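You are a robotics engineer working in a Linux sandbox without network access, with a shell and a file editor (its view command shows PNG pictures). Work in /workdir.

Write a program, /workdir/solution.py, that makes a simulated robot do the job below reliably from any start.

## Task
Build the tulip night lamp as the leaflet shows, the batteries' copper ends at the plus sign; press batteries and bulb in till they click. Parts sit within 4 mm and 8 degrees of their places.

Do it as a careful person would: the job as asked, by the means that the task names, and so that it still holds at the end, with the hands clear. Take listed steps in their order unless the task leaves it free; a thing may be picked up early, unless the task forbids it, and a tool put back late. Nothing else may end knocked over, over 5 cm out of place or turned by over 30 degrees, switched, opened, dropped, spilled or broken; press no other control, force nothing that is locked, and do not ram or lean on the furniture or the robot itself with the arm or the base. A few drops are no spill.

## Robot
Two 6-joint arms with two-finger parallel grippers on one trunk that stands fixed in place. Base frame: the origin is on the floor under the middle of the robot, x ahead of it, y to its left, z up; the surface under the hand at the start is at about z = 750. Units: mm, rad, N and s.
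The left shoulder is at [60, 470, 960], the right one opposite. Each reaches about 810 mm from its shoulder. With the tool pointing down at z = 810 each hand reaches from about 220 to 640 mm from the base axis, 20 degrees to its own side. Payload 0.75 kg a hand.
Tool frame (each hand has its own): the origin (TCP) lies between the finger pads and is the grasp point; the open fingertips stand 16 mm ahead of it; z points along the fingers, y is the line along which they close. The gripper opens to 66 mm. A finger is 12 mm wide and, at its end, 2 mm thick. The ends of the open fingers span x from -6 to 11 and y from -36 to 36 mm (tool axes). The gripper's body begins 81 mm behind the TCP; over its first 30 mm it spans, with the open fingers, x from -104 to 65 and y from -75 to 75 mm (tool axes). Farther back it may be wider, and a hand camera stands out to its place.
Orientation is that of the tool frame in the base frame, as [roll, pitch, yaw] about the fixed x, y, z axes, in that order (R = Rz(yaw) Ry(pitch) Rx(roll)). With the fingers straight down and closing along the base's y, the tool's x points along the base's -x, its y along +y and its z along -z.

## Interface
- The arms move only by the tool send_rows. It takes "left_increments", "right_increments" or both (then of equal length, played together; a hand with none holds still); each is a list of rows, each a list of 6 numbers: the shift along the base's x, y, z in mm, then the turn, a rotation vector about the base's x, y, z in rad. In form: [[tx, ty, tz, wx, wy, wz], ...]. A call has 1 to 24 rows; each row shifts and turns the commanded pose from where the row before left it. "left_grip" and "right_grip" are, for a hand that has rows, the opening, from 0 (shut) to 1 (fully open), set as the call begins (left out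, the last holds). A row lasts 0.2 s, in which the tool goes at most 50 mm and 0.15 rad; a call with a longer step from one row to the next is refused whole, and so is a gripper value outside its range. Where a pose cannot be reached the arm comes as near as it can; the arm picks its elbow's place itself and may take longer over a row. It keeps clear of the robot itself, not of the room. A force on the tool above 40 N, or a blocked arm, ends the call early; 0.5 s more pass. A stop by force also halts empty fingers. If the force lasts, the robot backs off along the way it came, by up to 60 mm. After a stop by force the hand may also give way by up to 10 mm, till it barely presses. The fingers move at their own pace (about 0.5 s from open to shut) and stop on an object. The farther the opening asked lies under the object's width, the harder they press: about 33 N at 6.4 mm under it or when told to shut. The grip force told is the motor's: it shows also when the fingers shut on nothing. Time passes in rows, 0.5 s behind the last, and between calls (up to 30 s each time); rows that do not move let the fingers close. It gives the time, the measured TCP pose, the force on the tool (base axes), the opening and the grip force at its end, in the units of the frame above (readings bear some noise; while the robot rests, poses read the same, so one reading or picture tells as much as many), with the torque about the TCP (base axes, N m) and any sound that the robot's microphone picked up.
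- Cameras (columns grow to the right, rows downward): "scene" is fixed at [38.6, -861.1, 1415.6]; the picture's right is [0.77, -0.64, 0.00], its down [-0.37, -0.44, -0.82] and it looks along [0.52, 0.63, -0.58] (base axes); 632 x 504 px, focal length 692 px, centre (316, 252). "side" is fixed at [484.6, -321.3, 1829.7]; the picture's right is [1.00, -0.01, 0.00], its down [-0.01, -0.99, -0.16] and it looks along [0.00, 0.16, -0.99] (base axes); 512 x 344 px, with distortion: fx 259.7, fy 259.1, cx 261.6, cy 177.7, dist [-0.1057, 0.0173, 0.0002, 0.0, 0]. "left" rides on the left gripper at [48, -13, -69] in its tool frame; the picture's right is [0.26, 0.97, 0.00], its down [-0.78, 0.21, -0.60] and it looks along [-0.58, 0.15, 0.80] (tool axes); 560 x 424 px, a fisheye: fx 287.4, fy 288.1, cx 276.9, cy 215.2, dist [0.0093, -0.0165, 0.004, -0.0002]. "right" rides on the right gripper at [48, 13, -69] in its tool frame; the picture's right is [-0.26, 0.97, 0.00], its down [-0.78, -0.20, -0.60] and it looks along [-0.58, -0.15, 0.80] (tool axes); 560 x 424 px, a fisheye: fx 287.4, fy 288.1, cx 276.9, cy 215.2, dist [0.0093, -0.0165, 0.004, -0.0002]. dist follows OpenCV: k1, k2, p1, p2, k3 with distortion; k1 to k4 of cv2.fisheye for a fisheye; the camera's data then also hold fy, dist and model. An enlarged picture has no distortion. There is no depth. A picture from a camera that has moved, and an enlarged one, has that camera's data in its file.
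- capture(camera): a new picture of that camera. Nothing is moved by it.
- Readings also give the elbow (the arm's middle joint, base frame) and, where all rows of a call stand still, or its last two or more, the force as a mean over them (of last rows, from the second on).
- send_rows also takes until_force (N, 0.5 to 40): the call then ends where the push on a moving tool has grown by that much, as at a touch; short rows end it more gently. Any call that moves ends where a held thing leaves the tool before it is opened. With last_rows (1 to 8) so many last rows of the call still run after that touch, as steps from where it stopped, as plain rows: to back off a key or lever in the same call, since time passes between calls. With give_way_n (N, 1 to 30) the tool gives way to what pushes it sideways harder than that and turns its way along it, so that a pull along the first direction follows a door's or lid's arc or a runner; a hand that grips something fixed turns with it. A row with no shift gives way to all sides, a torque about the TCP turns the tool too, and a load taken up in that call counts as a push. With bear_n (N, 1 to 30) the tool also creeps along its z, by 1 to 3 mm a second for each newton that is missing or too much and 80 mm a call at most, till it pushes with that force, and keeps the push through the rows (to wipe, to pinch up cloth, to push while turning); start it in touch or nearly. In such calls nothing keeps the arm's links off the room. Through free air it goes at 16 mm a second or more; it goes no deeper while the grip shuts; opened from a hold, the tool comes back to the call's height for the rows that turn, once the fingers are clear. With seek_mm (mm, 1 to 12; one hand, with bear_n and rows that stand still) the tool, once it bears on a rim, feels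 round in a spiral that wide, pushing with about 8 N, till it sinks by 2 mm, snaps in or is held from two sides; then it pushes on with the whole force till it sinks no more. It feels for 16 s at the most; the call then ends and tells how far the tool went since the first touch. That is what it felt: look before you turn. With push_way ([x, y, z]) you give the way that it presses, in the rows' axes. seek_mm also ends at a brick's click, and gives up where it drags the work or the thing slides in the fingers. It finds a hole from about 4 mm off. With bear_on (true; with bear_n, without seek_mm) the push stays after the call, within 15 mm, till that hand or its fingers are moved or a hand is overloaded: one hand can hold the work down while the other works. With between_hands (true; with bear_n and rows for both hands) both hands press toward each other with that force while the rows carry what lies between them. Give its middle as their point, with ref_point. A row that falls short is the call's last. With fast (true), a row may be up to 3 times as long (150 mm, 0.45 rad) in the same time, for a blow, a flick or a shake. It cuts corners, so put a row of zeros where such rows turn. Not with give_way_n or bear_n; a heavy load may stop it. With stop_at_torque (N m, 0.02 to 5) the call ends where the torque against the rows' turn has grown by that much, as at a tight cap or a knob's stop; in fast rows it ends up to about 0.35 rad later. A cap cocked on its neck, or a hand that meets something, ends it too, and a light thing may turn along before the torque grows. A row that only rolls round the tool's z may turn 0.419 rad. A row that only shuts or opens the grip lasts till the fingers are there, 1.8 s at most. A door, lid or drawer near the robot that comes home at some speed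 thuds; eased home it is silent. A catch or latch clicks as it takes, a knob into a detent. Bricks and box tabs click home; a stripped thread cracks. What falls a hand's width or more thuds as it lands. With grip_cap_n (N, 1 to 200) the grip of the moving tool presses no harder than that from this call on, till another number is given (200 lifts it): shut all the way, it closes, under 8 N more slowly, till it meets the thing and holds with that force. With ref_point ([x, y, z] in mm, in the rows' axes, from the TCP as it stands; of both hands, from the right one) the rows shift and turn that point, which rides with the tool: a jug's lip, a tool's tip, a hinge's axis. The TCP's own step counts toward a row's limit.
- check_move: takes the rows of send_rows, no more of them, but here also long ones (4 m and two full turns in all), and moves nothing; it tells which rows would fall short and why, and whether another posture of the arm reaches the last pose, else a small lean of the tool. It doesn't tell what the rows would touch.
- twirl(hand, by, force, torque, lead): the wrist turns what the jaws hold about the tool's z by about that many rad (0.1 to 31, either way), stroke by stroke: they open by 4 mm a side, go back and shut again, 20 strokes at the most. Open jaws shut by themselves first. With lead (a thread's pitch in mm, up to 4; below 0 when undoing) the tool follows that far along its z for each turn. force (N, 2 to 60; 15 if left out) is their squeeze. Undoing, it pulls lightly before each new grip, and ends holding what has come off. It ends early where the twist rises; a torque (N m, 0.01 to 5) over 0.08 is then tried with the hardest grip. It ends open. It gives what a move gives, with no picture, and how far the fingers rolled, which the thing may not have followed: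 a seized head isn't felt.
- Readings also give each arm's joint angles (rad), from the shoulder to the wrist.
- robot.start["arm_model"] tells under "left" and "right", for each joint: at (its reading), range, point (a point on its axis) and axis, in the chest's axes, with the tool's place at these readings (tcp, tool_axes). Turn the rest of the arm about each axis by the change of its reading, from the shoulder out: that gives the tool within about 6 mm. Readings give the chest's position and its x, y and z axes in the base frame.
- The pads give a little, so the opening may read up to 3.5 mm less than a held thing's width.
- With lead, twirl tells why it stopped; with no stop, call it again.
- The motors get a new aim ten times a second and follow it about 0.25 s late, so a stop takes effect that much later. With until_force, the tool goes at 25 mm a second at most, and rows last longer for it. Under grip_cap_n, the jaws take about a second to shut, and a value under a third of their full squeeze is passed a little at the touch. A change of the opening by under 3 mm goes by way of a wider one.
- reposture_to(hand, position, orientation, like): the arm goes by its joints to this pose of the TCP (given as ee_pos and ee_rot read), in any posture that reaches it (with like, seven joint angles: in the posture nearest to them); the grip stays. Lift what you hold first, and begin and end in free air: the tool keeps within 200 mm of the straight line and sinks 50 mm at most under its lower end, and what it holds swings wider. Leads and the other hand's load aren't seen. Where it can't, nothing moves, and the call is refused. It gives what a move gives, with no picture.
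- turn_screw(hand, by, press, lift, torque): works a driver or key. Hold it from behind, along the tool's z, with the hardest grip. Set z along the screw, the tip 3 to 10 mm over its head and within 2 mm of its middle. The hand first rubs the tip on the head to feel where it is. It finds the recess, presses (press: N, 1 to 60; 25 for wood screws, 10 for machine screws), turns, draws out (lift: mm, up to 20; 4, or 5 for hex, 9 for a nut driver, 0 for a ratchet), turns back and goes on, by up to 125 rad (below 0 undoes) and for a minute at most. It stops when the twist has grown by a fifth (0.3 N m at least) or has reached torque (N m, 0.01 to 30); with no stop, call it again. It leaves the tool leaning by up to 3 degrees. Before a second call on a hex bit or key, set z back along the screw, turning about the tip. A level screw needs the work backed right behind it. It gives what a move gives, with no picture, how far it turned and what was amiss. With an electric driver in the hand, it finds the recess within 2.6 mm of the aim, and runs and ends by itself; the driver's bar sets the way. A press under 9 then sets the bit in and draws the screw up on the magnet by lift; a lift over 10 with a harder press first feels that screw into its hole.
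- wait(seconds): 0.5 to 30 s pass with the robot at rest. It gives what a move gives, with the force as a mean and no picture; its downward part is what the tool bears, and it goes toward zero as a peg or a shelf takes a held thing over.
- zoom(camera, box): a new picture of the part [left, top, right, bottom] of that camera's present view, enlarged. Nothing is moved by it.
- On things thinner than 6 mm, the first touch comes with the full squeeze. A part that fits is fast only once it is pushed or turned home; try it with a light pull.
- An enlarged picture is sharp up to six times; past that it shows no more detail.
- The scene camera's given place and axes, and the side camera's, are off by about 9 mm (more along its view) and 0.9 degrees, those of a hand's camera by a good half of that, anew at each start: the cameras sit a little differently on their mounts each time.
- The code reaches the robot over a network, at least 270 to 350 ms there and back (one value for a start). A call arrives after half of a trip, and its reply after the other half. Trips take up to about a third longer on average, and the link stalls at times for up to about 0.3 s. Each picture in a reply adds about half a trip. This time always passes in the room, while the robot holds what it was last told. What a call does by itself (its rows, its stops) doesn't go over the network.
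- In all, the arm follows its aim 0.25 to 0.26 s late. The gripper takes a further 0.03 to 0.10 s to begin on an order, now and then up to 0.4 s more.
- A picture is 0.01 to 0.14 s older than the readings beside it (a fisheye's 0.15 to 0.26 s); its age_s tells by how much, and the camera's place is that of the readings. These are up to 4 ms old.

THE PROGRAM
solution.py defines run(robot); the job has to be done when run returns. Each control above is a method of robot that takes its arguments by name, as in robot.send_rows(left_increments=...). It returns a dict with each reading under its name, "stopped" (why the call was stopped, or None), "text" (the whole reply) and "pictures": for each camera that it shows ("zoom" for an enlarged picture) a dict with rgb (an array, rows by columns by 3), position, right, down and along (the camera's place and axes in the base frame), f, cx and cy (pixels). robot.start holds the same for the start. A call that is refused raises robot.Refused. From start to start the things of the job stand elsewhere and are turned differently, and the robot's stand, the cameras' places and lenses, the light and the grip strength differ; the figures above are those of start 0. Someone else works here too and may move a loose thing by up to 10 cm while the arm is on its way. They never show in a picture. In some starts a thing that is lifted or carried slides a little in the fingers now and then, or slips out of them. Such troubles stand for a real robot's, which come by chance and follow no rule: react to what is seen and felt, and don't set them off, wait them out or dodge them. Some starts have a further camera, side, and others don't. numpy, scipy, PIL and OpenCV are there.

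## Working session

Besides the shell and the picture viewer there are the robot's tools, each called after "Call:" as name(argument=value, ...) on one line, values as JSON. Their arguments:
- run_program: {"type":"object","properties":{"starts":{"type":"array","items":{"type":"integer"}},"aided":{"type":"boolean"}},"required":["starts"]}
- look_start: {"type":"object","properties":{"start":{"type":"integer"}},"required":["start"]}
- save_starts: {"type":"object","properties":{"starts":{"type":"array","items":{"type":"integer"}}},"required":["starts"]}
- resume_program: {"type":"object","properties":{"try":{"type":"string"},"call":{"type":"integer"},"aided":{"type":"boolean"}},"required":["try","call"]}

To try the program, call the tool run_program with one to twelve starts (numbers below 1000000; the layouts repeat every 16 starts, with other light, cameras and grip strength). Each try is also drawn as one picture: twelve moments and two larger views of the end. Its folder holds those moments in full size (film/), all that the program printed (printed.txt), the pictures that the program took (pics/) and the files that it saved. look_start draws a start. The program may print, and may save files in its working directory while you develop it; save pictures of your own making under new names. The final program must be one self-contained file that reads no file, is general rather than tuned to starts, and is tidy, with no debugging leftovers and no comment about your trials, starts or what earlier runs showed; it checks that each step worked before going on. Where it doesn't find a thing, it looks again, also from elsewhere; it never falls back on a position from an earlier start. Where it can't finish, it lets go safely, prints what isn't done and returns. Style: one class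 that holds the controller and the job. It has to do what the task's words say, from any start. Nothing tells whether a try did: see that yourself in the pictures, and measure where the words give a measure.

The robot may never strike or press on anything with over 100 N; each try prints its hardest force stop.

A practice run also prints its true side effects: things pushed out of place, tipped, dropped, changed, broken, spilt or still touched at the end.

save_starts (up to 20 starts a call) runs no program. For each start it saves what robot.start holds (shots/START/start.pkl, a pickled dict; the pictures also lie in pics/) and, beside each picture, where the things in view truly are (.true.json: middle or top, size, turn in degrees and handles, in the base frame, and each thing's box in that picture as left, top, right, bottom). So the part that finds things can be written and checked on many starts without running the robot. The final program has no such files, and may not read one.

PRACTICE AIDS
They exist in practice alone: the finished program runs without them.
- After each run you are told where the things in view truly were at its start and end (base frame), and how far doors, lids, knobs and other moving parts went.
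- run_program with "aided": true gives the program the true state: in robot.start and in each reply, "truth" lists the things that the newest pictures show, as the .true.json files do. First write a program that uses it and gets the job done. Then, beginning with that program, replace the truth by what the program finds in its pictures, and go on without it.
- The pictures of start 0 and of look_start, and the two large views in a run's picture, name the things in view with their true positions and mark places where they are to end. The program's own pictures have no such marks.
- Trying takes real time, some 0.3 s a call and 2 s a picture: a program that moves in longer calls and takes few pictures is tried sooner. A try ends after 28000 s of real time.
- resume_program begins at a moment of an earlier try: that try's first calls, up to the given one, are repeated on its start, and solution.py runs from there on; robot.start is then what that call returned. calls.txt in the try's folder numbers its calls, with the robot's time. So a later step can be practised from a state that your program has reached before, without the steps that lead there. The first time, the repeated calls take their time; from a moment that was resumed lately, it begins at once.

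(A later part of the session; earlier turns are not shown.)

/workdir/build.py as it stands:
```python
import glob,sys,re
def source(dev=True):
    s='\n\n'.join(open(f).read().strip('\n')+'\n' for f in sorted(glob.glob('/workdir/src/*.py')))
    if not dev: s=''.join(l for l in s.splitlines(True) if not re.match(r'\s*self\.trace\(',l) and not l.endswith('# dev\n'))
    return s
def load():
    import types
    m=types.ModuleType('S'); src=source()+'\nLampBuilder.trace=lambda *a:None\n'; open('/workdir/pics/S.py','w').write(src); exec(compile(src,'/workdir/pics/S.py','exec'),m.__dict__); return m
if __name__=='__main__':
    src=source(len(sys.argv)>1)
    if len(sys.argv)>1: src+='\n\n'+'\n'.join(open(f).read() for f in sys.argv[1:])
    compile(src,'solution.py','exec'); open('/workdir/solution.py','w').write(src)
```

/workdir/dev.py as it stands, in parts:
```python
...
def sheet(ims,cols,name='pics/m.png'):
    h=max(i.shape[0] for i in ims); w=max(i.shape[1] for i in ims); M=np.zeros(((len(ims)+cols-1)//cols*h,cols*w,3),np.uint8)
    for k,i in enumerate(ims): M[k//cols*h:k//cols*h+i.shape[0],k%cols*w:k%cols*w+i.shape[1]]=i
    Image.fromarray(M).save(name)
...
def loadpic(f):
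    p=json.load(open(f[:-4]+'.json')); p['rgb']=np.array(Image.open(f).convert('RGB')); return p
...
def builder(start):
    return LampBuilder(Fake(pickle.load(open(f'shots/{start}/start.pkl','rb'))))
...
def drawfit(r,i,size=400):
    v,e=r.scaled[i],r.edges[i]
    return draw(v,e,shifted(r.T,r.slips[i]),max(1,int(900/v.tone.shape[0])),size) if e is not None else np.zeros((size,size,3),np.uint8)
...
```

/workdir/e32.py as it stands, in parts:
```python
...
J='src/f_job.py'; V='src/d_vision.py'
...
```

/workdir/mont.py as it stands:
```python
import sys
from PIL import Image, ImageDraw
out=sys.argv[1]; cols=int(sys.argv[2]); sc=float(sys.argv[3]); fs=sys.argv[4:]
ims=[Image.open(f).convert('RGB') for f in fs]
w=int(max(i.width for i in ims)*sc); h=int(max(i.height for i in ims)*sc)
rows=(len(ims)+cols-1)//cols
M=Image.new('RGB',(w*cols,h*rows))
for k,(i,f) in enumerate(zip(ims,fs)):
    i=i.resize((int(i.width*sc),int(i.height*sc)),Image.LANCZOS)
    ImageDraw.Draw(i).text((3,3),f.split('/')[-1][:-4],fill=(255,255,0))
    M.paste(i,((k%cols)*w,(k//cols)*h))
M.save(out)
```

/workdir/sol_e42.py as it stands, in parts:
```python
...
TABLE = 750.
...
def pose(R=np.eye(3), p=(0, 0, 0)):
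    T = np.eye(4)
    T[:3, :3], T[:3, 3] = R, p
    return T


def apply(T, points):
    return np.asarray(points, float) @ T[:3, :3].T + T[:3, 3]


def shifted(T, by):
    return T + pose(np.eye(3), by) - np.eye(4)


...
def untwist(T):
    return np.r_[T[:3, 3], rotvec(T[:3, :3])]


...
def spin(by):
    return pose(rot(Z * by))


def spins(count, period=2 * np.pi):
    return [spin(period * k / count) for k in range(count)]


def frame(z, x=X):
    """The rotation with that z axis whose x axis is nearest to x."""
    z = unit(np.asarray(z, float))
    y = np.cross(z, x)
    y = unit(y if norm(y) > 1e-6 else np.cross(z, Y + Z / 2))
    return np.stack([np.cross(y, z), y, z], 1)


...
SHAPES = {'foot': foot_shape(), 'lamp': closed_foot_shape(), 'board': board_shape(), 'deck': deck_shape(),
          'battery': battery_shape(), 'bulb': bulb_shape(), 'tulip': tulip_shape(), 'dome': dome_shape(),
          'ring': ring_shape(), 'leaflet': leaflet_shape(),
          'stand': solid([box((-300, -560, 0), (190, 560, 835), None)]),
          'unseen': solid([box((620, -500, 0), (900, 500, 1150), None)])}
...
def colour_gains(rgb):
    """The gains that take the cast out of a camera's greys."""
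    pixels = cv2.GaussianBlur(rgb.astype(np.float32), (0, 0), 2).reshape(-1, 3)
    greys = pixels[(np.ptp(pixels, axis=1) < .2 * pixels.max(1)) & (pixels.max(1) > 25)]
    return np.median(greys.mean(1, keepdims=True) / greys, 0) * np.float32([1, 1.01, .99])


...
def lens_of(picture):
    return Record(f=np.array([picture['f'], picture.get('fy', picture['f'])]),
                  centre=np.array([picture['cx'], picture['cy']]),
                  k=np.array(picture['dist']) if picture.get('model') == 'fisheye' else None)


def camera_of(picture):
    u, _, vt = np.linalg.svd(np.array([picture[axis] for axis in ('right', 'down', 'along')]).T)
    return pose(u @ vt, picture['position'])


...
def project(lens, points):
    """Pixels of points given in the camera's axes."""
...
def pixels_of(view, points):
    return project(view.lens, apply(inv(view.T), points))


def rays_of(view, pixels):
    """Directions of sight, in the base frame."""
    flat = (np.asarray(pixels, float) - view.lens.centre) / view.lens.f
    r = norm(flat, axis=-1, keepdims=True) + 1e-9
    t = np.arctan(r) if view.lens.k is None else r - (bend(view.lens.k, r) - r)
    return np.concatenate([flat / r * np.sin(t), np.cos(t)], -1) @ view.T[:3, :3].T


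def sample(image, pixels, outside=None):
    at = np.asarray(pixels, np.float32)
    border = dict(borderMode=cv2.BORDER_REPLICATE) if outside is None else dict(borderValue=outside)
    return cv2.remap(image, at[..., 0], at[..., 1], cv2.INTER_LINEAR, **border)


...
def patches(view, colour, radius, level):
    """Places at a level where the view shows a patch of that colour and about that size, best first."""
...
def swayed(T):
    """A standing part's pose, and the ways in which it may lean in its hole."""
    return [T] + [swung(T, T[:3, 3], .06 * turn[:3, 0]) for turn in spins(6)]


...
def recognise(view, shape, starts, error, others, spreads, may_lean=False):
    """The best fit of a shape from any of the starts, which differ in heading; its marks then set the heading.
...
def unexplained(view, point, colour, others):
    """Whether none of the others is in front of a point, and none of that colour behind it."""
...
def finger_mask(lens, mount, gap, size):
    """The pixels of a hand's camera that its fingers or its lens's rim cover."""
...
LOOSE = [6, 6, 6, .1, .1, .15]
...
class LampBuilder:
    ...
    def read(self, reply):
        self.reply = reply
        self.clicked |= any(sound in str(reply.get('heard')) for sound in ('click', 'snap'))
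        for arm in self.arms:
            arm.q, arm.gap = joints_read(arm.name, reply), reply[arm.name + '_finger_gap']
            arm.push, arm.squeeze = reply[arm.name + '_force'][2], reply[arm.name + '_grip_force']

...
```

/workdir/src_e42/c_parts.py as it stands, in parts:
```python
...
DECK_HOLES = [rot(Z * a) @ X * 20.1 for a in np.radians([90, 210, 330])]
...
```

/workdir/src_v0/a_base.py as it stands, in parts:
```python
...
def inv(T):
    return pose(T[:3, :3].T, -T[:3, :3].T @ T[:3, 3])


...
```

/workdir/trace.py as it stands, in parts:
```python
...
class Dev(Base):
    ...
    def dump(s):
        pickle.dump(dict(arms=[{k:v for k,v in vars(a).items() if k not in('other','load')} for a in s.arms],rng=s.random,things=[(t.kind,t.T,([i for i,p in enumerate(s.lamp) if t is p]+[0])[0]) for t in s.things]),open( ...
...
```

View /workdir/pics/m.png

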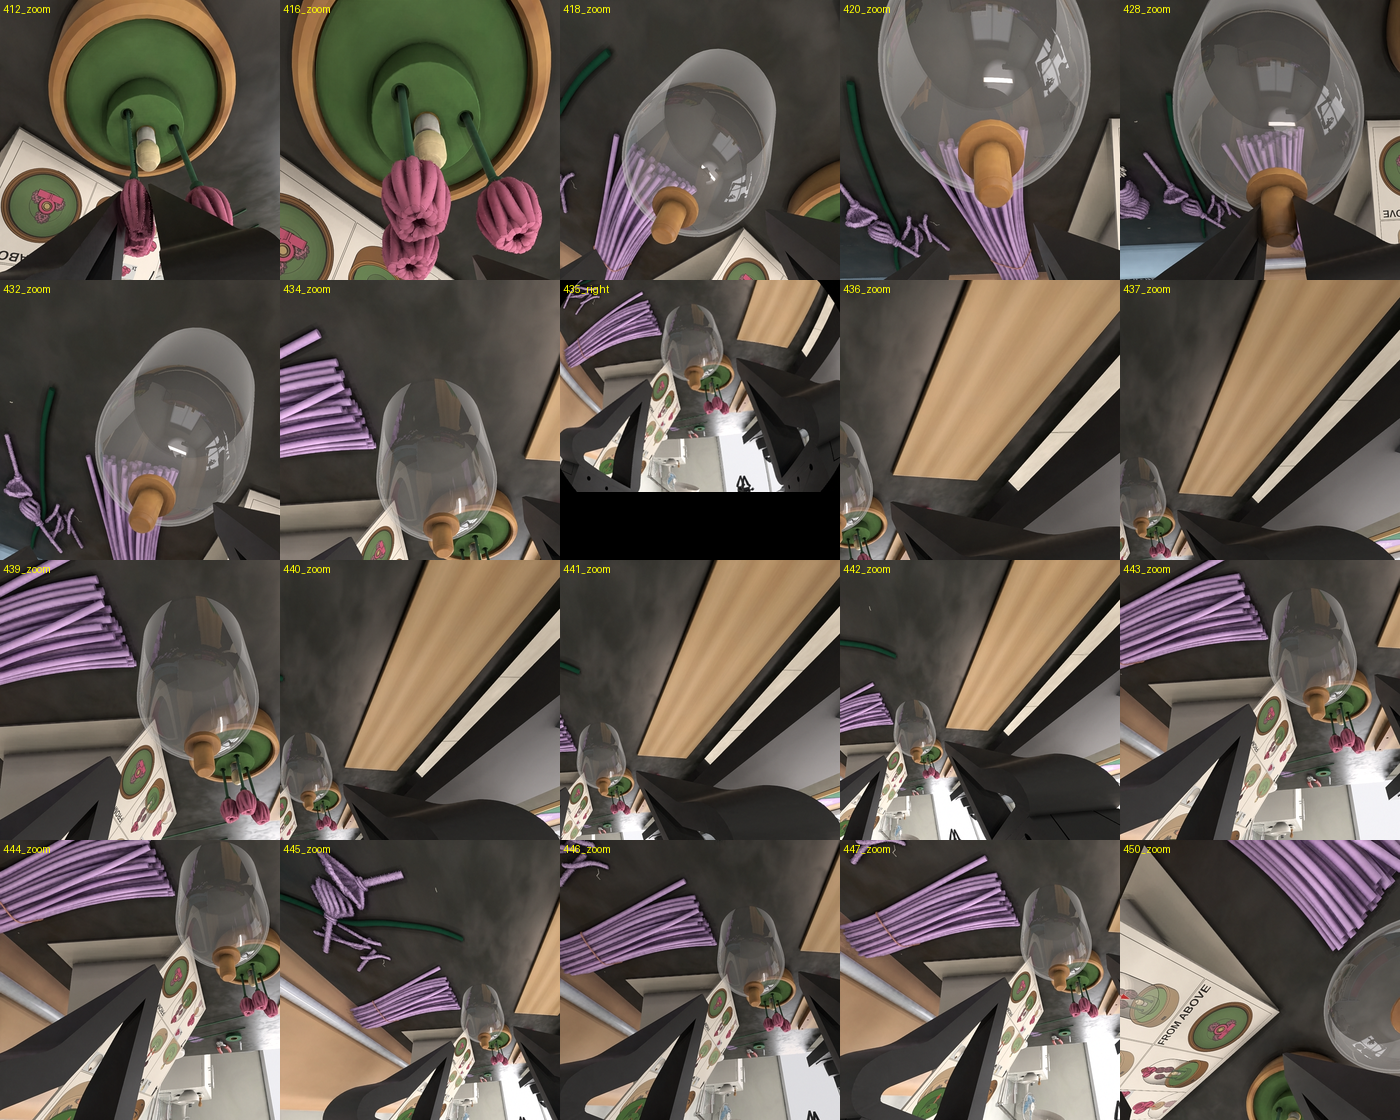

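```bash
cd /workdir && sed -n 95,319p src/d_vision.py; grep -n "dome" src/c_parts.py src/b_solid.py; grep -n -A14 "def dome" src/c_parts.py; grep -n -A4 "def lying" src/*.py
```

```text
def covered(view, pixels):
    """Whether pixels lie outside the picture or behind the fingers."""
    return sample(view.mask, pixels, 1.) > .3


# ---------------------------------------------------------------- fitting a shape to pictures

FINEST = .7
SHEEN = 1.8
FEWEST = 10
ALIKE = 8
LEANING = [8, 8, 8, .2, .2, .2]


def find_edges(view, shape, T, reach, others):
    """For each point of the shape's outline, the likeliest edge within reach pixels across it."""
    seen = inv(view.T) @ T
    points, tangents, ways, colours = outline(shape, inv(seen)[:3, 3], [(s, inv(T) @ P) for s, P in others])
    pixels = project(view.lens, apply(seen, points))
    keep = ~covered(view, pixels[None])[0] if len(points) else np.zeros(0, bool)
    if keep.sum() < 8:
        return None
    points, tangents, ways, colours, pixels = (a[keep] for a in (points, tangents, ways, colours, pixels))
    across = unit(project(view.lens, apply(seen, points + .05 * tangents)) - pixels)[:, ::-1] * (1, -1)
    across *= np.sign(((project(view.lens, apply(seen, points + .05 * ways)) - pixels) * across).sum(1))[:, None]
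    sheen = int(2 * SHEEN / view.grain)
    offsets = np.arange(-int(2 * reach) - 7 - sheen, int(2 * reach) + 8) / 2
    tone = sample(view.tone, pixels[:, None] + across[:, None] * offsets[None, :, None])
    fits = np.zeros(tone.shape[:2], np.float32)
    for colour in set(colours):
        fits[colours == colour] = member(colour, tone[colours == colour])
    inside = np.maximum(fits, .45 * np.maximum.accumulate(fits, 1))
    tone, fits, inside, offsets = tone[:, sheen:], fits[:, sheen:], inside[:, sheen:], offsets[sheen:]
    slope = norm(tone[:, 7:-3] - tone[:, 3:-7], axis=2)
    worth = (slope / (slope + 12) * inside[:, :-10] * (1 - .7 * fits[:, 10:]))[:, 1:-1]
    worth *= (slope[:, 1:-1] >= slope[:, :-2]) & (slope[:, 1:-1] > slope[:, 2:])
    offsets = offsets[6:-6]
    best, row = np.argmax(worth * np.exp(-.7 * (offsets / reach) ** 2), 1), np.arange(len(points))
    a, b, c = (slope[row, best + i] for i in range(3))
    offset = offsets[best] + np.clip(.25 * (a - c) / np.minimum(a - 2 * b + c, -1e-6), -.25, .25)
    return Record(points=points, across=across, colours=colours, worth=worth[row, best],
                  targets=pixels + across * offset[:, None])


def misfit(view, edges, T):
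    """The edges' distances from the outline, and how these change with the shape's pose."""
    seen = inv(view.T) @ T
    pixels = project(view.lens, apply(seen, edges.points))
    moved = project(view.lens, apply(seen, edges.points + .01 * np.eye(3)[:, None]))
    G = ((moved - pixels) * edges.across).sum(2).T / .01
    return ((edges.targets - pixels) * edges.across).sum(1), np.hstack([G, np.cross(edges.points, G)])


def coarser(view, point, grain):
    """The view with pixels no finer than grain mm at the point; its own grain is told."""
    own = norm(point - view.T[:3, 3]) / view.lens.f[0]
    k = min(1., own / grain)
    tone, mask = (cv2.resize(image, None, fx=k, fy=k, interpolation=cv2.INTER_AREA)
                  for image in (view.tone, view.mask))
    lens = Record(f=view.lens.f * k, centre=(view.lens.centre + .5) * k - .5, k=view.lens.k)
    return Record(lens=lens, T=view.T, tone=tone, mask=mask, tints={}, grain=own / k)


def fit(views, shape, T, error, spreads, others=(), pivot=np.eye(4)):
    """The shape's pose, as the first view has it, that best explains the edges in all the views.

    It is drawn toward the pose T, which is up to error mm off and is trusted to the six spreads along and about
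    the axes of a pivot in its own frame. Each further camera may be a little off, and each view may swell or
    shrink the outline.
    """
    plays = [1e-3] + [1. if view.arm is views[0].arm else 3. for view in views[1:]]
    spreads = np.concatenate([spreads] + [[play, play, play, .5, .5] for play in plays])
    start, own = T, np.zeros((len(views), 5))
    trust = block_diag(pivot[:3, :3].T, pivot[:3, :3].T, np.eye(own.size))
    trust[:3, 3:6] = np.cross(pivot[:3, 3], pivot[:3, :3].T)
    trust /= spreads[:, None]
    for reach in [error, *np.geomspace(error, FINEST, 2 + int(1.6 * np.log(error / FINEST))), FINEST]:
        scaled = [coarser(view, apply(T, shape.middle), reach / 4) for view in views]
        found = [find_edges(view, shape, shifted(T, slip), max(2.5, (reach + shape.fuzz) / view.grain), others)
                 for view, slip in zip(scaled, own[:, :3])]
        for width in (2.5, 1.5, 1.):
            off = inv(start) @ T
            rates = [trust @ block_diag(off[:3, :3], off[:3, :3], np.eye(own.size))]
            misses = [-np.r_[untwist(inv(pivot) @ off @ pivot), own.ravel()] / spreads]
            for i, (view, edges) in enumerate(zip(scaled, found)):
                if edges is None:
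                    continue
                r, J = misfit(view, edges, shifted(T, own[i, :3]))
                fuzzy = (edges.colours == 'pink') & (shape.fuzz > 0)
                blur = np.hypot(1, fuzzy * shape.fuzz / view.grain)
                edges.good = (abs(r) < np.maximum(1.3 * blur, .45 / view.grain)) & (edges.worth > .07)
                swell = np.c_[~fuzzy, fuzzy] * blur[:, None]
                r -= swell @ own[i, 3:]
                weight = np.sqrt(np.minimum(3 * edges.worth, 1) / ALIKE) / (1 + (r / width / blur) ** 2) / blur
                rate = np.c_[J, np.kron(np.eye(len(views))[i], np.c_[J[:, :3] @ T[:3, :3].T, swell])]
                rates.append(rate * weight[:, None])
                misses.append(r * weight)
            rates = np.vstack(rates)
            doubt = inv(rates.T @ rates)
            step = doubt @ rates.T @ np.concatenate(misses)
            T, own = T @ twist(step[:6]), own + step[6:].reshape(-1, 5)
    good, colours = (found[0].good, found[0].colours) if found[0] else np.zeros((2, 0))
    hits, counts = np.array([(good[colours == c].sum(), (colours == c).sum()) for c in set(colours)] or [(0, 0)]).T
    weakest = ((hits + FEWEST) / (counts + FEWEST)).min()
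    return Record(T=T, view=views[0], share=hits.sum() / (len(good) + FEWEST) * min(1, .55 + weakest),
                  edges=found, slips=own[:, :3], scaled=scaled,  # dev
                  even=np.mean(hits / (counts + FEWEST)), count=len(good), doubt=doubt[:6, :6])


def likeness(view, shape, poses, width):
    """How well the shape's colours fill its outline, for many poses that look much alike."""
    seen = inv(view.T) @ np.asarray(poses)
    points, _, ways, colours = outline(shape, inv(seen[len(seen) // 2])[:3, 3])
    pick = slice(None, None, max(1, len(points) // 120))
    points, ways, colours = points[pick], ways[pick], colours[pick]
    total = np.zeros(len(seen))
    for colour, sign in product(set(colours) - {'any'}, (1, -1)):
        at = (points - sign * width * ways)[colours == colour]
        pixels = project(view.lens, np.einsum('kij,nj->kni', seen[:, :3, :3], at) + seen[:, None, :3, 3])
        total += sign * sample(tint(view, colour, width / 2 / view.grain), pixels, 0.).sum(1)
    return total / max(1, len(points))


def search(view, shape, starts, error, count=1, turn=0.):
    """The few poses at which the shape's colours match best, each within error mm and a turn of one of the starts."""
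    middle = apply(starts[0], shape.middle)
    steps, scaled, found = np.linspace(-error, error, 11), coarser(view, middle, error / 16), []
    shifts = np.array(list(product(steps, steps, steps[2::3]))) @ frame(middle - view.T[:3, 3]).T
    for T in starts:
        poses = np.tile(T, (len(shifts), 1, 1))
        poses[:, :3, 3] += shifts
        scores = likeness(scaled, shape, poses, min(error / 4, 2.5 * shape.step))
        found.append((scores.max(), poses[scores.argmax()]))
    best = [T for _, T in sorted(found, key=lambda item: -item[0])[:count]]
    if error < 9:
        return best
    turns = {-2 * turn / 3, 0, 2 * turn / 3}
    return [search(view, shape, [swung(T, apply(T, shape.middle), Z * a) for a in turns], error / 3, 1, turn / 3)[0]
            for T in best]


def turn_to_marks(view, shape, T):
    """The pose turned about its axis if that clearly brings the shape's marks onto their colours."""
    poses = T @ np.array(spins(shape.headings, 2 * np.pi / shape.turns))
    scaled, total = coarser(view, T[:3, 3], .5), 0
    for colour, points in shape.marks:
        pixels = pixels_of(scaled, np.array([apply(P, points) for P in poses]))
        total += sample(tint(scaled, colour, 1.5 / scaled.grain), pixels, 0.).sum(1)
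    total[0] += .1 + .25 * np.ptp(total)
    return poses[np.argmax(total)]


def onto_stem_end(view, T, pinch, others):
    """A held tulip's pose, swung about the pinch till its tip is where the view shows the stem to end."""
    eye, heights = view.T[:3, 3], np.arange(-60, 36, .5)
    line, across = apply(T, heights[:, None] * Z), unit(np.cross(T[:3, 2], eye - pinch))
    pixels = pixels_of(view, np.array([line + across * side for side in (-3.2, -.4, 0, .4, 3.2)]))
    tone, unseen = sample(view.tone, pixels), covered(view, pixels).any(0)
    middle = tone[1:4].mean(0, keepdims=True)
    contrast = norm(tone[[0, 4]] - middle, axis=2).min(0)
    end = np.argmin(np.cumsum(member('stem', middle)[0] * contrast / (contrast + 8) * ~unseen - .2))
    best = min((swung(T, pinch, across * a) for a in np.arange(-120, 121) * .003),
               key=lambda P: angle(P[:3, 3] - eye, line[end] - eye))
    sight = spread(best[:3, 3], eye, 3)[1:]
    hidden = any(distance(part, apply(inv(P), sight)).min() < 1.5 for shape, P in others for part in opaque(shape))
    return T if hidden or heights[end] > 33 or unseen[max(0, end - 3)] and heights[end] > 0 else best


def patches(view, colour, radius, level):
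    """Places at a level where the view shows a patch of that colour and about that size, best first."""
    cell = max(2.5, radius / 8)
    xs, ys = np.arange(170, 700, cell), np.arange(-330, 330, cell) + view.T[1, 3]
    grid = np.stack(np.broadcast_arrays(xs[:, None], ys[None], level), -1)
    image = sample(tint(view, colour, .6), pixels_of(view, grid), 0.)
    inside, around = (cv2.GaussianBlur(image, (0, 0), k * radius / cell) for k in (.6, 1.5))
    score = inside - around
    peaks = np.argwhere((score > .04) & (score == cv2.dilate(score, np.ones((int(2 * radius / cell),) * 2))))
    return [grid[i, j] for i, j in sorted(peaks, key=lambda peak: -score[tuple(peak)])]


def swayed(T):
    """A standing part's pose, and the ways in which it may lean in its hole."""
    return [T] + [swung(T, T[:3, 3], .06 * turn[:3, 0]) for turn in spins(6)]


def tipped(shape, T):
    """The pose tipped about the shape's telling patch, in the ways in which it may lean on something."""
    if shape.turns != ROUND:
        turns = [turn[:3, 0] * by for by, count in ((.33, 6), (.66, 10)) for turn in spins(count)]
    else:
        turns = [np.cross(T[:3, 2], Z) * by for by in (-.75, -.38, .38, .75)]
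    return [swung(T, apply(T, shape.sign[2]), by) for by in turns]


def recognise(view, shape, starts, error, others, spreads, may_lean=False):
    """The best fit of a shape from any of the starts, which differ in heading; its marks then set the heading.

    A loose part that fits badly is also tried as if it leant on something or, if it is round and stands, in a hole.
    """
    turn, reach = np.pi / len(starts) * (len(starts) > 1), 3 + shape.radius / 20
    found = search(view, shape, starts, error, 3, turn)
    results = [fit([view], shape, T, reach, spreads, others) for T in found]
    stands = shape.turns == ROUND and abs(starts[0][2, 2]) > .7
    poor = may_lean and max(result.share for result in results) < .78
    if poor and stands and len(starts) == 1:
        results += [fit([view], shape, T, reach, spreads, others) for T in swayed(starts[0])]
    if poor and not stands:
        leaning = [P for T in (starts if shape.turns == ROUND else found) for P in tipped(shape, T)]
        results += [fit([view], shape, T, 1.3 * reach, LEANING, others)
                    for T in search(view, shape, leaning, error, 4, turn)]
    best = max(results, key=lambda result: result.share + .04 * any(result is r for r in results[:len(found)]))
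    return fit([view], shape, turn_to_marks(view, shape, best.T), 2, spreads, others) if shape.marks else best


def unexplained(view, point, colour, others):
    """Whether none of the others is in front of a point, and none of that colour behind it."""
    eye = view.T[:3, 3]
    line = np.linspace(eye, point + (point - eye) * (point[2] - TABLE) / (eye[2] - point[2]), 200)
    for shape, T in others:
        alike = shape.sign and shape.sign[0] == colour.replace('knob', 'wood')
        points = apply(inv(T), line if alike else line[line[:, 2] >= point[2] + 15])
        if any(distance(part, points).min(initial=9) < (6 if alike else 1) for part in opaque(shape)):
            return False
    return True
src/c_parts.py:70:    """The foot once the deck hides its inside; its wood looks pale through the dome."""
src/c_parts.py:118:def dome_shape():
src/c_parts.py:137:          'battery': battery_shape(), 'bulb': bulb_shape(), 'tulip': tulip_shape(), 'dome': dome_shape(),
118:def dome_shape():
119-    crown = [(55.5 * np.cos(a), 85.5 + 55.5 * np.sin(a), 'glass') for a in np.linspace(0, 1.08, 6)]
120-    return solid([lathe([(0, 0, None), (55.5, 0, 'glass')] + crown + [(15, 138.9, None), (0, 138.9, None)]),
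121-                  lathe([(0, 139, 'wood'), (15, 139, 'wood'), (15, 142.7, 'wood'), (7.9, 142.7, 'wood'),
122-                         (7.9, 165.1, 'wood'), (5.8, 168, 'wood'), (0, 168, None)])],
123-                 turns=ROUND, sign=('knob', 13, Z * 150), rests=[(pose(rot(Y * .08), Z * 7), 8), lying(58, 0)])
124-
125-
126-def ring_shape():
127-    a = np.arange(16) * np.pi / 8
128-    loops = [prism(np.c_[x + 10.65 * np.cos(a), 9 + 7.5 * np.sin(a)], 'pink', 12.05,
129-                   pose(rot(X * np.pi / 2), Y * -11.65)) for x in (-11.8, 11.8)]
130-    tube = lathe([(8.75, 0, 'pink'), (13.55, 0, 'pink'), (13.55, 14, 'pink'), (8.75, 14, 'pink')], merges=True)
131-    flipped, on_bow = pose(rot(X * np.pi), Z * 16), pose(rot(X * np.pi / 2), Z * 24)
132-    return solid([tube] + loops, 1., sign=('pink', 20, (0, -8, 10)),
src/c_parts.py:44:def lying(height, rise):
src/c_parts.py-45-    return pose(frame([np.cos(rise), 0, np.sin(rise)], Z), Z * height), 24
src/c_parts.py-46-
src/c_parts.py-47-
src/c_parts.py-48-def foot_wall(colour):
```

```bash
cd /workdir && cat > t_dome.py <<'E'
from dev import *
R='runs/039_start247/pics/'
p0=loadpic(sorted(glob.glob(R+'000_right.png'))[0]) if glob.glob(R+'000_right.png') else loadpic(R+'435_right.png')
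b=builder(7); arm=b.arms[0]
def view(name,C=np.eye(4)):
    p=loadpic(R+name+'.png')
    v=Record(lens=lens_of(p),T=camera_of(p)@C,tints={},tone=cv2.GaussianBlur(p['rgb']*colour_gains(p0['rgb']),(0,0),.6),rgb=p['rgb'],arm=arm,q=np.zeros(6))
    m=finger_mask(lens_of(p0),arm.mount,66,p0['rgb'].shape[:2])
    if 'zoom' in name:
        grid=np.stack(np.meshgrid(np.arange(560),np.arange(560)),-1); m=sample(m,project(lens_of(p0),rays_of(v,grid)@v.T[:3,:3]))
    v.mask=m; return v
D=SHAPES['dome']; TD=pose(p=(548,-277,750)); others=[(SHAPES['lamp'],pose(p=(495,-137,750))@spin(np.pi)),(SHAPES['deck'],pose(p=(495,-137,780))@spin(np.pi))]
if __name__=='__main__':
  ims=[];Cs={}
  for n in ('432_zoom','434_zoom','439_zoom','446_zoom'):
    v=view(n); rs=[recognise(v,D,[T],25,[],[20,20,20,.1,.1,.1]) for T in swayed(TD)]; r=max(rs,key=lambda r:r.share)
    Cs[n]=inv(v.T)@TD@inv(pose(frame(r.T[:3,2],X),r.T[:3,3]))@v.T
    print(n,[round(x.share,2) for x in rs],r.count,r.even,untwist(Cs[n])); ims.append(drawfit(r,0))
  pickle.dump(Cs,open('Cs.pkl','wb')); sheet(ims,4)
E
timeout 300 python3 t_dome.py
```

```text
432_zoom [0.95, 0.95, 0.95, 0.95, 0.5, 0.95, 0.95] 347 0.9132446851507559 [ 5.42 -2.77 -3.97  0.   -0.03 -0.03]
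434_zoom [0.92, 0.92, 0.92, 0.92, 0.92, 0.93, 0.93] 353 0.8718301435406699 [ 4.58 -3.19 -4.23  0.04  0.    0.01]
439_zoom [0.92, 0.92, 0.92, 0.92, 0.92, 0.92, 0.92] 358 0.8597962382445141 [ 4.58 -3.18 -4.19  0.04  0.    0.01]
446_zoom [0.92, 0.92, 0.93, 0.92, 0.92, 0.92, 0.92] 356 0.8765782828282829 [ 4.77 -3.26 -3.59  0.04  0.    0.01]
```

View /workdir/pics/m.png

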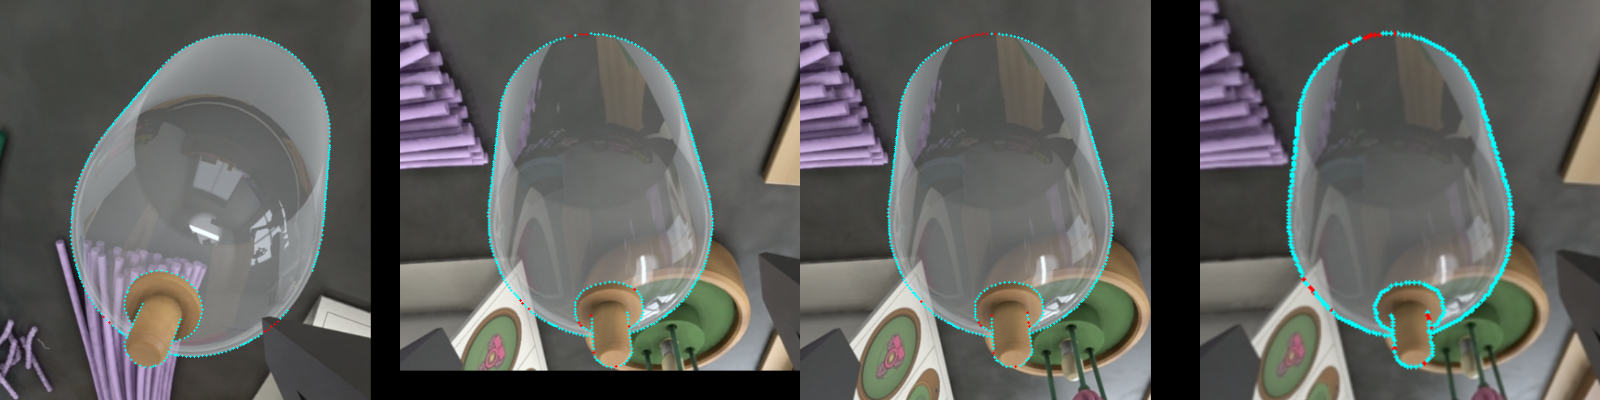

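```bash
cd /workdir && cat > t_dome2.py <<'E'
from t_dome import *
Cs=pickle.load(open('Cs.pkl','rb')); C=Cs['434_zoom']
old=pose(p=(545,-305,750))
for n in ('432_zoom','434_zoom'):
    v=view(n,Cs[n])
    for e in (12,25,40):
        t=time.time(); r=recognise(v,D,[old],e,others,LOOSE,True); print(n,e,'%.2f'%r.share,r.T[:3,3],r.T[:3,2],'%.1fs'%(time.time()-t))
w=view('435_right',C); colour,radius,patch=D.sign
for rest,h in D.rests:
    off=apply(rest,patch); ps=patches(w,colour,radius,TABLE+off[2])
    print(off,[(p,unexplained(w,p,colour,others)) for p in ps[:6]])
    for place in [p for p in ps if unexplained(w,p,colour,others)][:3]:
        starts=[pose(p=place)@turn@shifted(rest,-off) for turn in spins(h)]
        r=recognise(view('446_zoom',C),D,starts,12+radius/4,others,[8,8,8,.07,.07,.15],True); print('  ',place,'%.2f'%r.share,r.count,r.T[:3,3],r.T[:3,2])
E
timeout 300 python3 t_dome2.py; python3 mont.py pics/m.png 10 0.25 $(ls runs/039_start249/pics/*zoom.png | sed -n 24,73p)
```

```text
432_zoom 12 0.08 [ 531.3  -321.34  748.98] [ 0.01 -0.    1.  ] 0.6s
432_zoom 25 0.94 [ 547.65 -276.98  750.63] [-0.  0.  1.] 0.1s
432_zoom 40 0.95 [ 548.   -277.    750.01] [-0. -0.  1.] 0.2s
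434_zoom 12 0.38 [ 549.53 -288.2   758.19] [-0.01  0.02  1.  ] 0.7s
434_zoom 25 0.93 [ 548.   -277.    750.02] [ 0. -0.  1.] 0.2s
434_zoom 40 0.92 [ 548.   -277.05  750.13] [ 0. -0.  1.] 0.2s
[ 11.99   0.   156.52] [(array([ 550.  , -294.28,  906.52]), False), (array([ 507.5 , -314.28,  906.52]), False), (array([ 457.5 , -224.28,  906.52]), True), (array([ 432.5 , -356.78,  906.52]), True), (array([ 427.5 , -411.78,  906.52]), True), (array([ 587.5 , -246.78,  906.52]), True)]
   [ 457.5  -224.28  906.52] 0.46 262 [ 467.94 -198.73  757.88] [-0.03 -0.05  1.  ]
   [ 432.5  -356.78  906.52] 0.16 190 [ 441.6  -355.74  738.52] [-0.    0.07  1.  ]
   [ 427.5  -411.78  906.52] 0.26 111 [ 435.28 -384.27  764.52] [ 0.05 -0.06  1.  ]
[150.   0.  58.] [(array([ 472.5 , -219.28,  808.  ]), False), (array([ 545.  , -191.78,  808.  ]), False), (array([ 542.5 , -144.28,  808.  ]), False), (array([ 465.  , -114.28,  808.  ]), False), (array([ 325.  , -399.28,  808.  ]), True), (array([ 342.5 , -284.28,  808.  ]), True)]
   [ 325.   -399.28  808.  ] 0.38 108 [ 434.55 -306.61  796.81] [-0.64 -0.77  0.  ]
   [ 342.5  -284.28  808.  ] 0.30 66 [ 467.5  -383.43  844.03] [-0.68  0.55 -0.49]
   [ 445.   -291.78  808.  ] 0.40 115 [ 546.61 -372.62  905.  ] [-0.61  0.4  -0.69]
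```

View /workdir/pics/m.png

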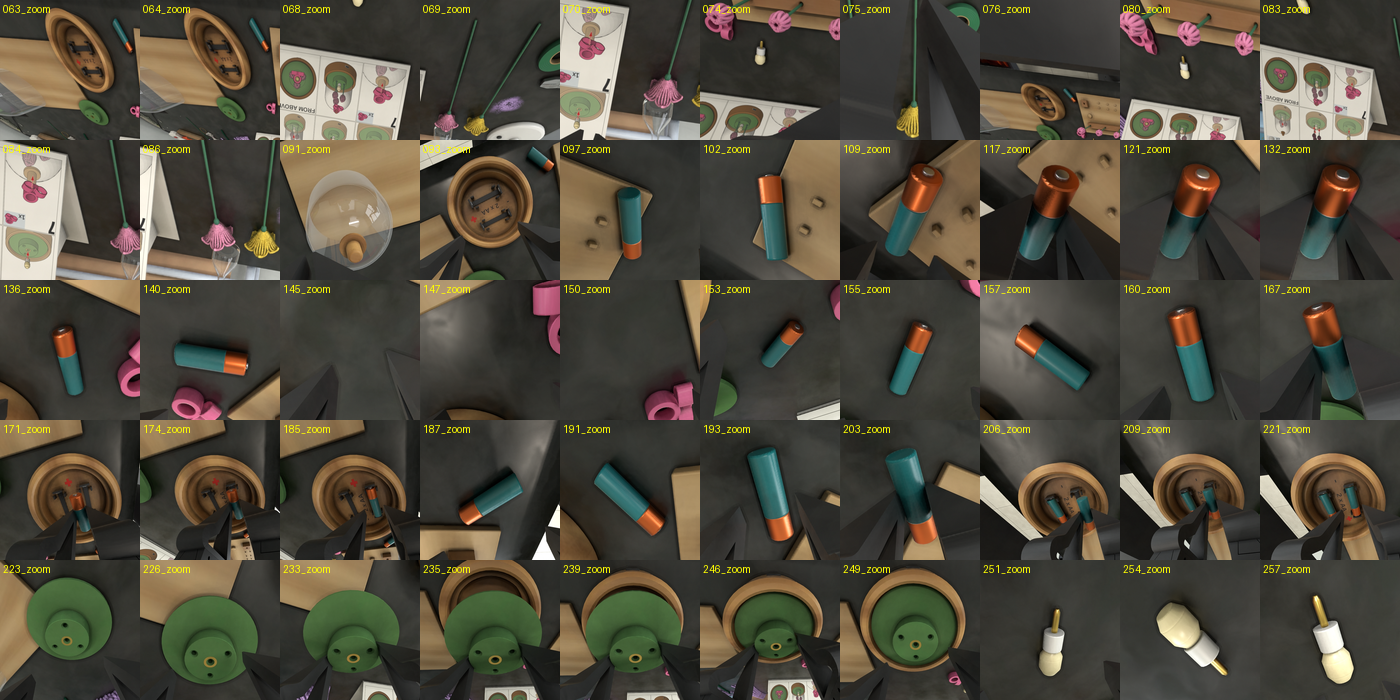

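```bash
cd /workdir && cat > t_dome3.py <<'E'
from t_dome import *
Cs=pickle.load(open('Cs.pkl','rb')); C=Cs['434_zoom']
print(open(R+'450_zoom.json').read()[:900])
v=view('450_zoom',C); print(v.T, pixels_of(v,apply(TD,D.middle)[None]))
ray=rays_of(v,np.array([[280.,280]]))[0]; print(ray,[v.T[:3,3]+ray*k for k in (200,250,300)])
for k in (200,230,260,290):
  m=v.T[:3,3]+ray*k
  for rest,h in D.rests:
    starts=[pose(p=m)@turn@shifted(rest,-apply(rest,D.middle)) for turn in spins(h)]
    r=recognise(v,D,starts,30,others,LOOSE,True); print(k,'%.2f'%r.share,r.count,r.T[:3,3],r.T[:3,2])
w=view('435_right',C); colour,radius,patch=D.sign
for level in (26,52):
 for rest,h in D.rests:
    off=apply(rest,patch); ps=patches(w,colour,radius,TABLE+off[2]+level)
    for place in [p for p in ps if unexplained(w,p,colour,others)][:3]:
        starts=[pose(p=place)@turn@shifted(rest,-off) for turn in spins(h)]
        r=recognise(view('446_zoom',C),D,starts,12+radius/4,others,[8,8,8,.07,.07,.15],True); print('  ',place,'%.2f'%r.share,r.count,r.T[:3,3],r.T[:3,2])
E
timeout 300 python3 t_dome3.py
```

```text
{"position": [599.0, -249.4, 1087.1], "right": [-0.6458, -0.6464, -0.4063], "down": [-0.755, 0.4615, 0.4657], "along": [-0.1136, 0.6076, -0.7861], "f": 504.9, "cx": 188.4, "cy": 533.2, "age_s": 0.209}
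[[  -0.65   -0.75   -0.08  598.94]
 [  -0.64    0.49    0.59 -256.4 ]
 [  -0.4     0.44   -0.81 1087.08]
 [   0.      0.      0.      1.  ]] [[567.21 321.26]]
[ 0.15  0.19 -0.97] [array([ 629.64, -217.45,  893.33]), array([ 637.32, -207.71,  844.89]), array([ 645.  , -197.97,  796.45])]
200 0.14 218 [ 614.9  -241.62  825.03] [0.01 0.06 1.  ]
200 0.32 56 [ 603.4  -222.72  979.56] [ 0.48  0.54 -0.69]
230 0.13 209 [ 607.47 -248.3   794.72] [ 0.06 -0.02  1.  ]
230 0.40 89 [ 604.64 -221.62  966.28] [ 0.72  0.16 -0.68]
260 0.22 361 [ 657.83 -237.12  760.02] [0.05 0.13 0.99]
260 0.44 123 [ 607.43 -207.43  957.21] [ 0.75  0.01 -0.66]
290 0.21 361 [ 664.32 -239.38  738.74] [0.05 0.13 0.99]
290 0.46 121 [ 611.48 -165.9   930.98] [ 0.75  0.14 -0.65]
   [ 477.5  -264.28  932.52] 0.35 289 [ 471.71 -259.91  780.78] [0.07 0.03 1.  ]
   [ 457.5  -376.78  932.52] 0.41 191 [ 480.59 -360.15  763.93] [-0.11 -0.    0.99]
   [ 455.   -414.28  932.52] 0.23 114 [ 469.23 -392.06  796.47] [-0.06 -0.05  1.  ]
   [ 402.5  -114.28  834.  ] 0.60 359 [431.49  40.05 834.35] [-0.16 -0.99  0.01]
   [ 602.5  -141.78  834.  ] 0.68 126 [ 547.68 -255.34  901.88] [ 0.22  0.88 -0.42]
   [ 365.   -304.28  834.  ] 0.44 201 [ 490.06 -187.21  832.12] [-0.72 -0.69 -0.01]
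   [ 482.5  -416.78  958.52] 0.38 118 [ 468.49 -394.4   801.51] [ 0.07 -0.07  1.  ]
   [ 485.   -399.28  958.52] 0.19 154 [ 518.45 -394.37  810.8 ] [-0.09 -0.02  1.  ]
   [ 497.5  -306.78  958.52] 0.24 314 [ 492.52 -325.62  796.83] [0.08 0.06 0.99]
   [ 422.5  -149.28  860.  ] 0.61 354 [457.04 -13.06 860.53] [-0.14 -0.99  0.02]
   [ 597.5  -179.28  860.  ] 0.72 156 [ 635.52 -295.5   957.67] [-0.17  0.66 -0.73]
   [ 387.5  -324.28  860.  ] 0.36 86 [ 515.37 -426.71  844.4 ] [-0.72  0.7  -0.04]
```

```bash
cd /workdir && grep -n "DECK_HOLES\|RACK" src/*.py | head; grep -n -A16 "def deck_shape" src/c_parts.py; grep -n -A10 "def tulip_shape" src/c_parts.py; grep -n -B1 -A22 "^HANDLING" src/e_reach.py; cat > t_end.py <<'E'
from dev import *
E={240:((522,-173,-56),[(542,-160),(521,-196),(504,-159)]),241:((490,-61,-63),[(512,-55),(471,-47),(488,-77)]),242:((487,-173,-87),[(504,-169),(472,-156),(475,-193)]),
243:((314,-196,11),[(307,-179),(329,-202),(296,-212)]),244:((294,-141,-163),[(308,-122),(270,-136),(298,-157)]),245:((482,-216,79),[(492,-203),(486,-233),(459,-214)]),
246:((563,-190,31),[(585,-194),(557,-173),(558,-208)]),248:((513,-203,5),[(534,-209),(510,-179),(492,-213)]),249:((295,-167,153),[(317,-170),(289,-149),(289,-185)]),
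250:((585,-229,142),[(602,-229),(575,-206),(576,-243)]),251:((332,-250,117),[(331,-226),(348,-265),(310,-258)])}
for s,((x,y,a),ts) in E.items():
    H=apply(pose(p=(x,y,0))@spin(np.radians(a)),np.array(DECK_HOLES))[:,:2]
    d=[min((np.array(t)-H),key=norm) for t in ts]
    print(s,*[f'{v.round(1)} {norm(v):.1f}' for v in d])
E
python3 t_end.py; python3 - <<'E'
import json,glob
f=sorted(glob.glob('/workdir/shots/0/pics/*.true.json'))[0]; J=json.load(open(f)); J=J if isinstance(J,list) else J.get('things',J)
for t in J:
    if 'tulip' in t['name']: print(t)
E
```

```text
src/c_parts.py:6:RACK = np.array([(x, 41, 8) for x in (-75, 0, 75)])
src/c_parts.py:7:DECK_HOLES = [rot(Z * a) @ X * 20.1 for a in np.radians([90, 210, 330])]
src/c_parts.py:79:                 marks=[('pink', [hole + 91 * Z for hole in RACK])], headings=2)
src/c_parts.py:94:    return solid([body] + [lathe(bush, pose(p=hole)) for hole in DECK_HOLES], turns=3, sign=('green', 50, Z * 10),
src/c_parts.py:95:                 rests=[standing(4, 1)], marks=[('hole', [hole + Z * 21.5 for hole in DECK_HOLES])], headings=40)
src/f_job.py:456:        self.things += [self.foot, self.board, leaflet] + [new_thing('tulip', self.board.T @ pose(p=p)) for p in RACK]
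src/f_job.py:1005:        for hole in sorted(DECK_HOLES, key=lambda hole: -norm(apply(deck.T, hole) - SHOULDERS['right'])):
89:def deck_shape():
90-    body = lathe([(2.2, 0, None), (56.1, 0, 'green'), (56.1, 4, 'green'), (27.8, 4, 'green'), (27.8, 24, 'green'),
91-                  (27, 24, None), (26, 24, None), (26, 17, None), (14, 17, None), (14, 24, None), (13, 24, 'green'),
92-                  (7.2, 24, 'gold'), (4.5, 24, 'green'), (2.2, 20.7, 'hole')])
93-    bush = [(2.2, 17, None), (6, 17, None), (6, 24, None), (4.3, 24, 'green'), (2.2, 20.7, 'hole')]
94-    return solid([body] + [lathe(bush, pose(p=hole)) for hole in DECK_HOLES], turns=3, sign=('green', 50, Z * 10),
95-                 rests=[standing(4, 1)], marks=[('hole', [hole + Z * 21.5 for hole in DECK_HOLES])], headings=40)
96-
97-
98-def battery_shape():
99-    return solid([lathe([(0, -25, 'teal'), (6.7, -25, 'teal'), (7.05, -24.6, 'teal'), (7.05, 9.1, 'copper'),
100-                         (7.05, 23.2, 'copper'), (6.7, 23.6, 'any'), (0, 23.6, None)])],
101-                 1., turns=ROUND, sign=('teal', 10, Z * -8), rests=[lying(10, 0)])
102-
103-
104-def bulb_shape():
105-    return solid([lathe([(0, 0, 'gold'), (.9, 0, 'gold'), (2.05, 2, 'gold'), (2.05, 14.1, 'white'),
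111:def tulip_shape():
112-    head = [(3.9, 75), (8.8, 80), (11.3, 85), (12.4, 91), (11.2, 97), (9.8, 102), (8.2, 105)]
113-    stem = [(0, 0), (.6, 0), (1.95, 2.5), (1.95, 69)]
114-    return solid([lathe([(r, z, 'stem') for r, z in stem] + [(r, z, 'pink') for r, z in head] + [(0, 105, None)])],
115-                 1., 1.2, ROUND, sign=('pink', 13, Z * 91), rests=[standing(7, 1), lying(4, .11)])
116-
117-
118-def dome_shape():
119-    crown = [(55.5 * np.cos(a), 85.5 + 55.5 * np.sin(a), 'glass') for a in np.linspace(0, 1.08, 6)]
120-    return solid([lathe([(0, 0, None), (55.5, 0, 'glass')] + crown + [(15, 138.9, None), (0, 138.9, None)]),
121-                  lathe([(0, 139, 'wood'), (15, 139, 'wood'), (15, 142.7, 'wood'), (7.9, 142.7, 'wood'),
174-DOME_LEANS = {0: 1, 12: .3, 22: 0, 32: .4, 42: 1.5, 60: 10, 75: 11, 90: 12, -45: 9, -60: 9, -75: 9, -92: 9}
175:HANDLING = {
176-    'battery': handling(battery_holds(), 14, 14, 45, push=30, within=.6),
177-    'deck': handling(holds(55.6, Z * 16, 10, {0: .3, 12: 0, 24: .5, 36: 2}, (11,), range(0, 120, 15)), 18, 16, 40),
178-    'bulb': handling(bulb_holds(), 14, 17, 42, push=30),
179-    'tulip': handling(holds(25, Z * 91, 7, TULIP_LEANS, (11, 5)), 26, 26, 134, mouth=110,
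180-                      squeeze=12, give=17, soft=True),
181-    'dome': handling(holds(15.8, Z * 157, 7, DOME_LEANS, (20,)), 22, 12, 138, mouth=114, within=1.2),
182-    'ring': handling(ring_holds(), 16, 28, 52, stop=1, within=.7, squeeze=4, shut=.93, soft=True, catch=19),
183-}
240 [3.3 1.8] 3.8 [-2.4 -2.9] 3.8 [0.1 5.2] 5.2
241 [ 4.1 -3.1] 5.1 [-2.1  3.1] 3.7 [-0.9  4.1] 4.2
242 [-3.1  2.9] 4.3 [-4.1  0.1] 4.1 [-2.9 -2.1] 3.6
243 [-3.2 -2.7] 4.2 [-4.   0.5] 4.0 [-2.8 -2.8] 4.0
244 [0.3 4.3] 4.3 [-4.4  0.5] 4.4 [-1.9  3.2] 3.7
245 [-3.2 -2.2] 3.9 [-2.5  2. ] 3.2 [-3.3 -1.8] 3.7
246 [ 1.9 -4.4] 4.7 [ 4.4 -0.2] 4.4 [ 4.7 -0.4] 4.8
248 [2.8 2.5] 3.7 [-1.2  4. ] 4.2 [-4.5  1.5] 4.8
249 [ 1.9 -4.1] 4.5 [4.9 1.1] 5.1 [ 3.1 -0.1] 3.1
250 [-2.9  2.8] 4.0 [-2.5  4.4] 5.0 [3.4 1.8] 3.8
251 [-2.1  3.9] 4.4 [-0.9 -4.1] 4.1 [-4.1  1.1] 4.2
{'name': 'pink chenille tulip', 'centre': [469.0, 109.0, 810.0], 'size': [26.0, 26.0, 105.0], 'yaw': -85.0, 'tilt': 3, 'foot_top_z': [757.0, 864.0], 'box': [241, 172, 264, 222]}
{'name': 'pink chenille tulip', 'centre': [476.0, 34.0, 810.0], 'size': [26.0, 26.0, 105.0], 'yaw': -85.0, 'tilt': 3, 'foot_top_z': [757.0, 864.0], 'box': [177, 168, 197, 216]}
{'name': 'pink chenille tulip', 'centre': [483.0, -40.0, 810.0], 'size': [26.0, 26.0, 105.0], 'yaw': -85.0, 'tilt': 3, 'foot_top_z': [757.0, 864.0]}
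{'name': 'tulip board', 'centre': [434.0, 30.0, 764.0], 'size': [240.0, 170.0, 28.0], 'yaw': -85.0, 'tilt': 0, 'foot_top_z': [750.0, 778.0], 'box': [99, 55, 303, 200]}
```

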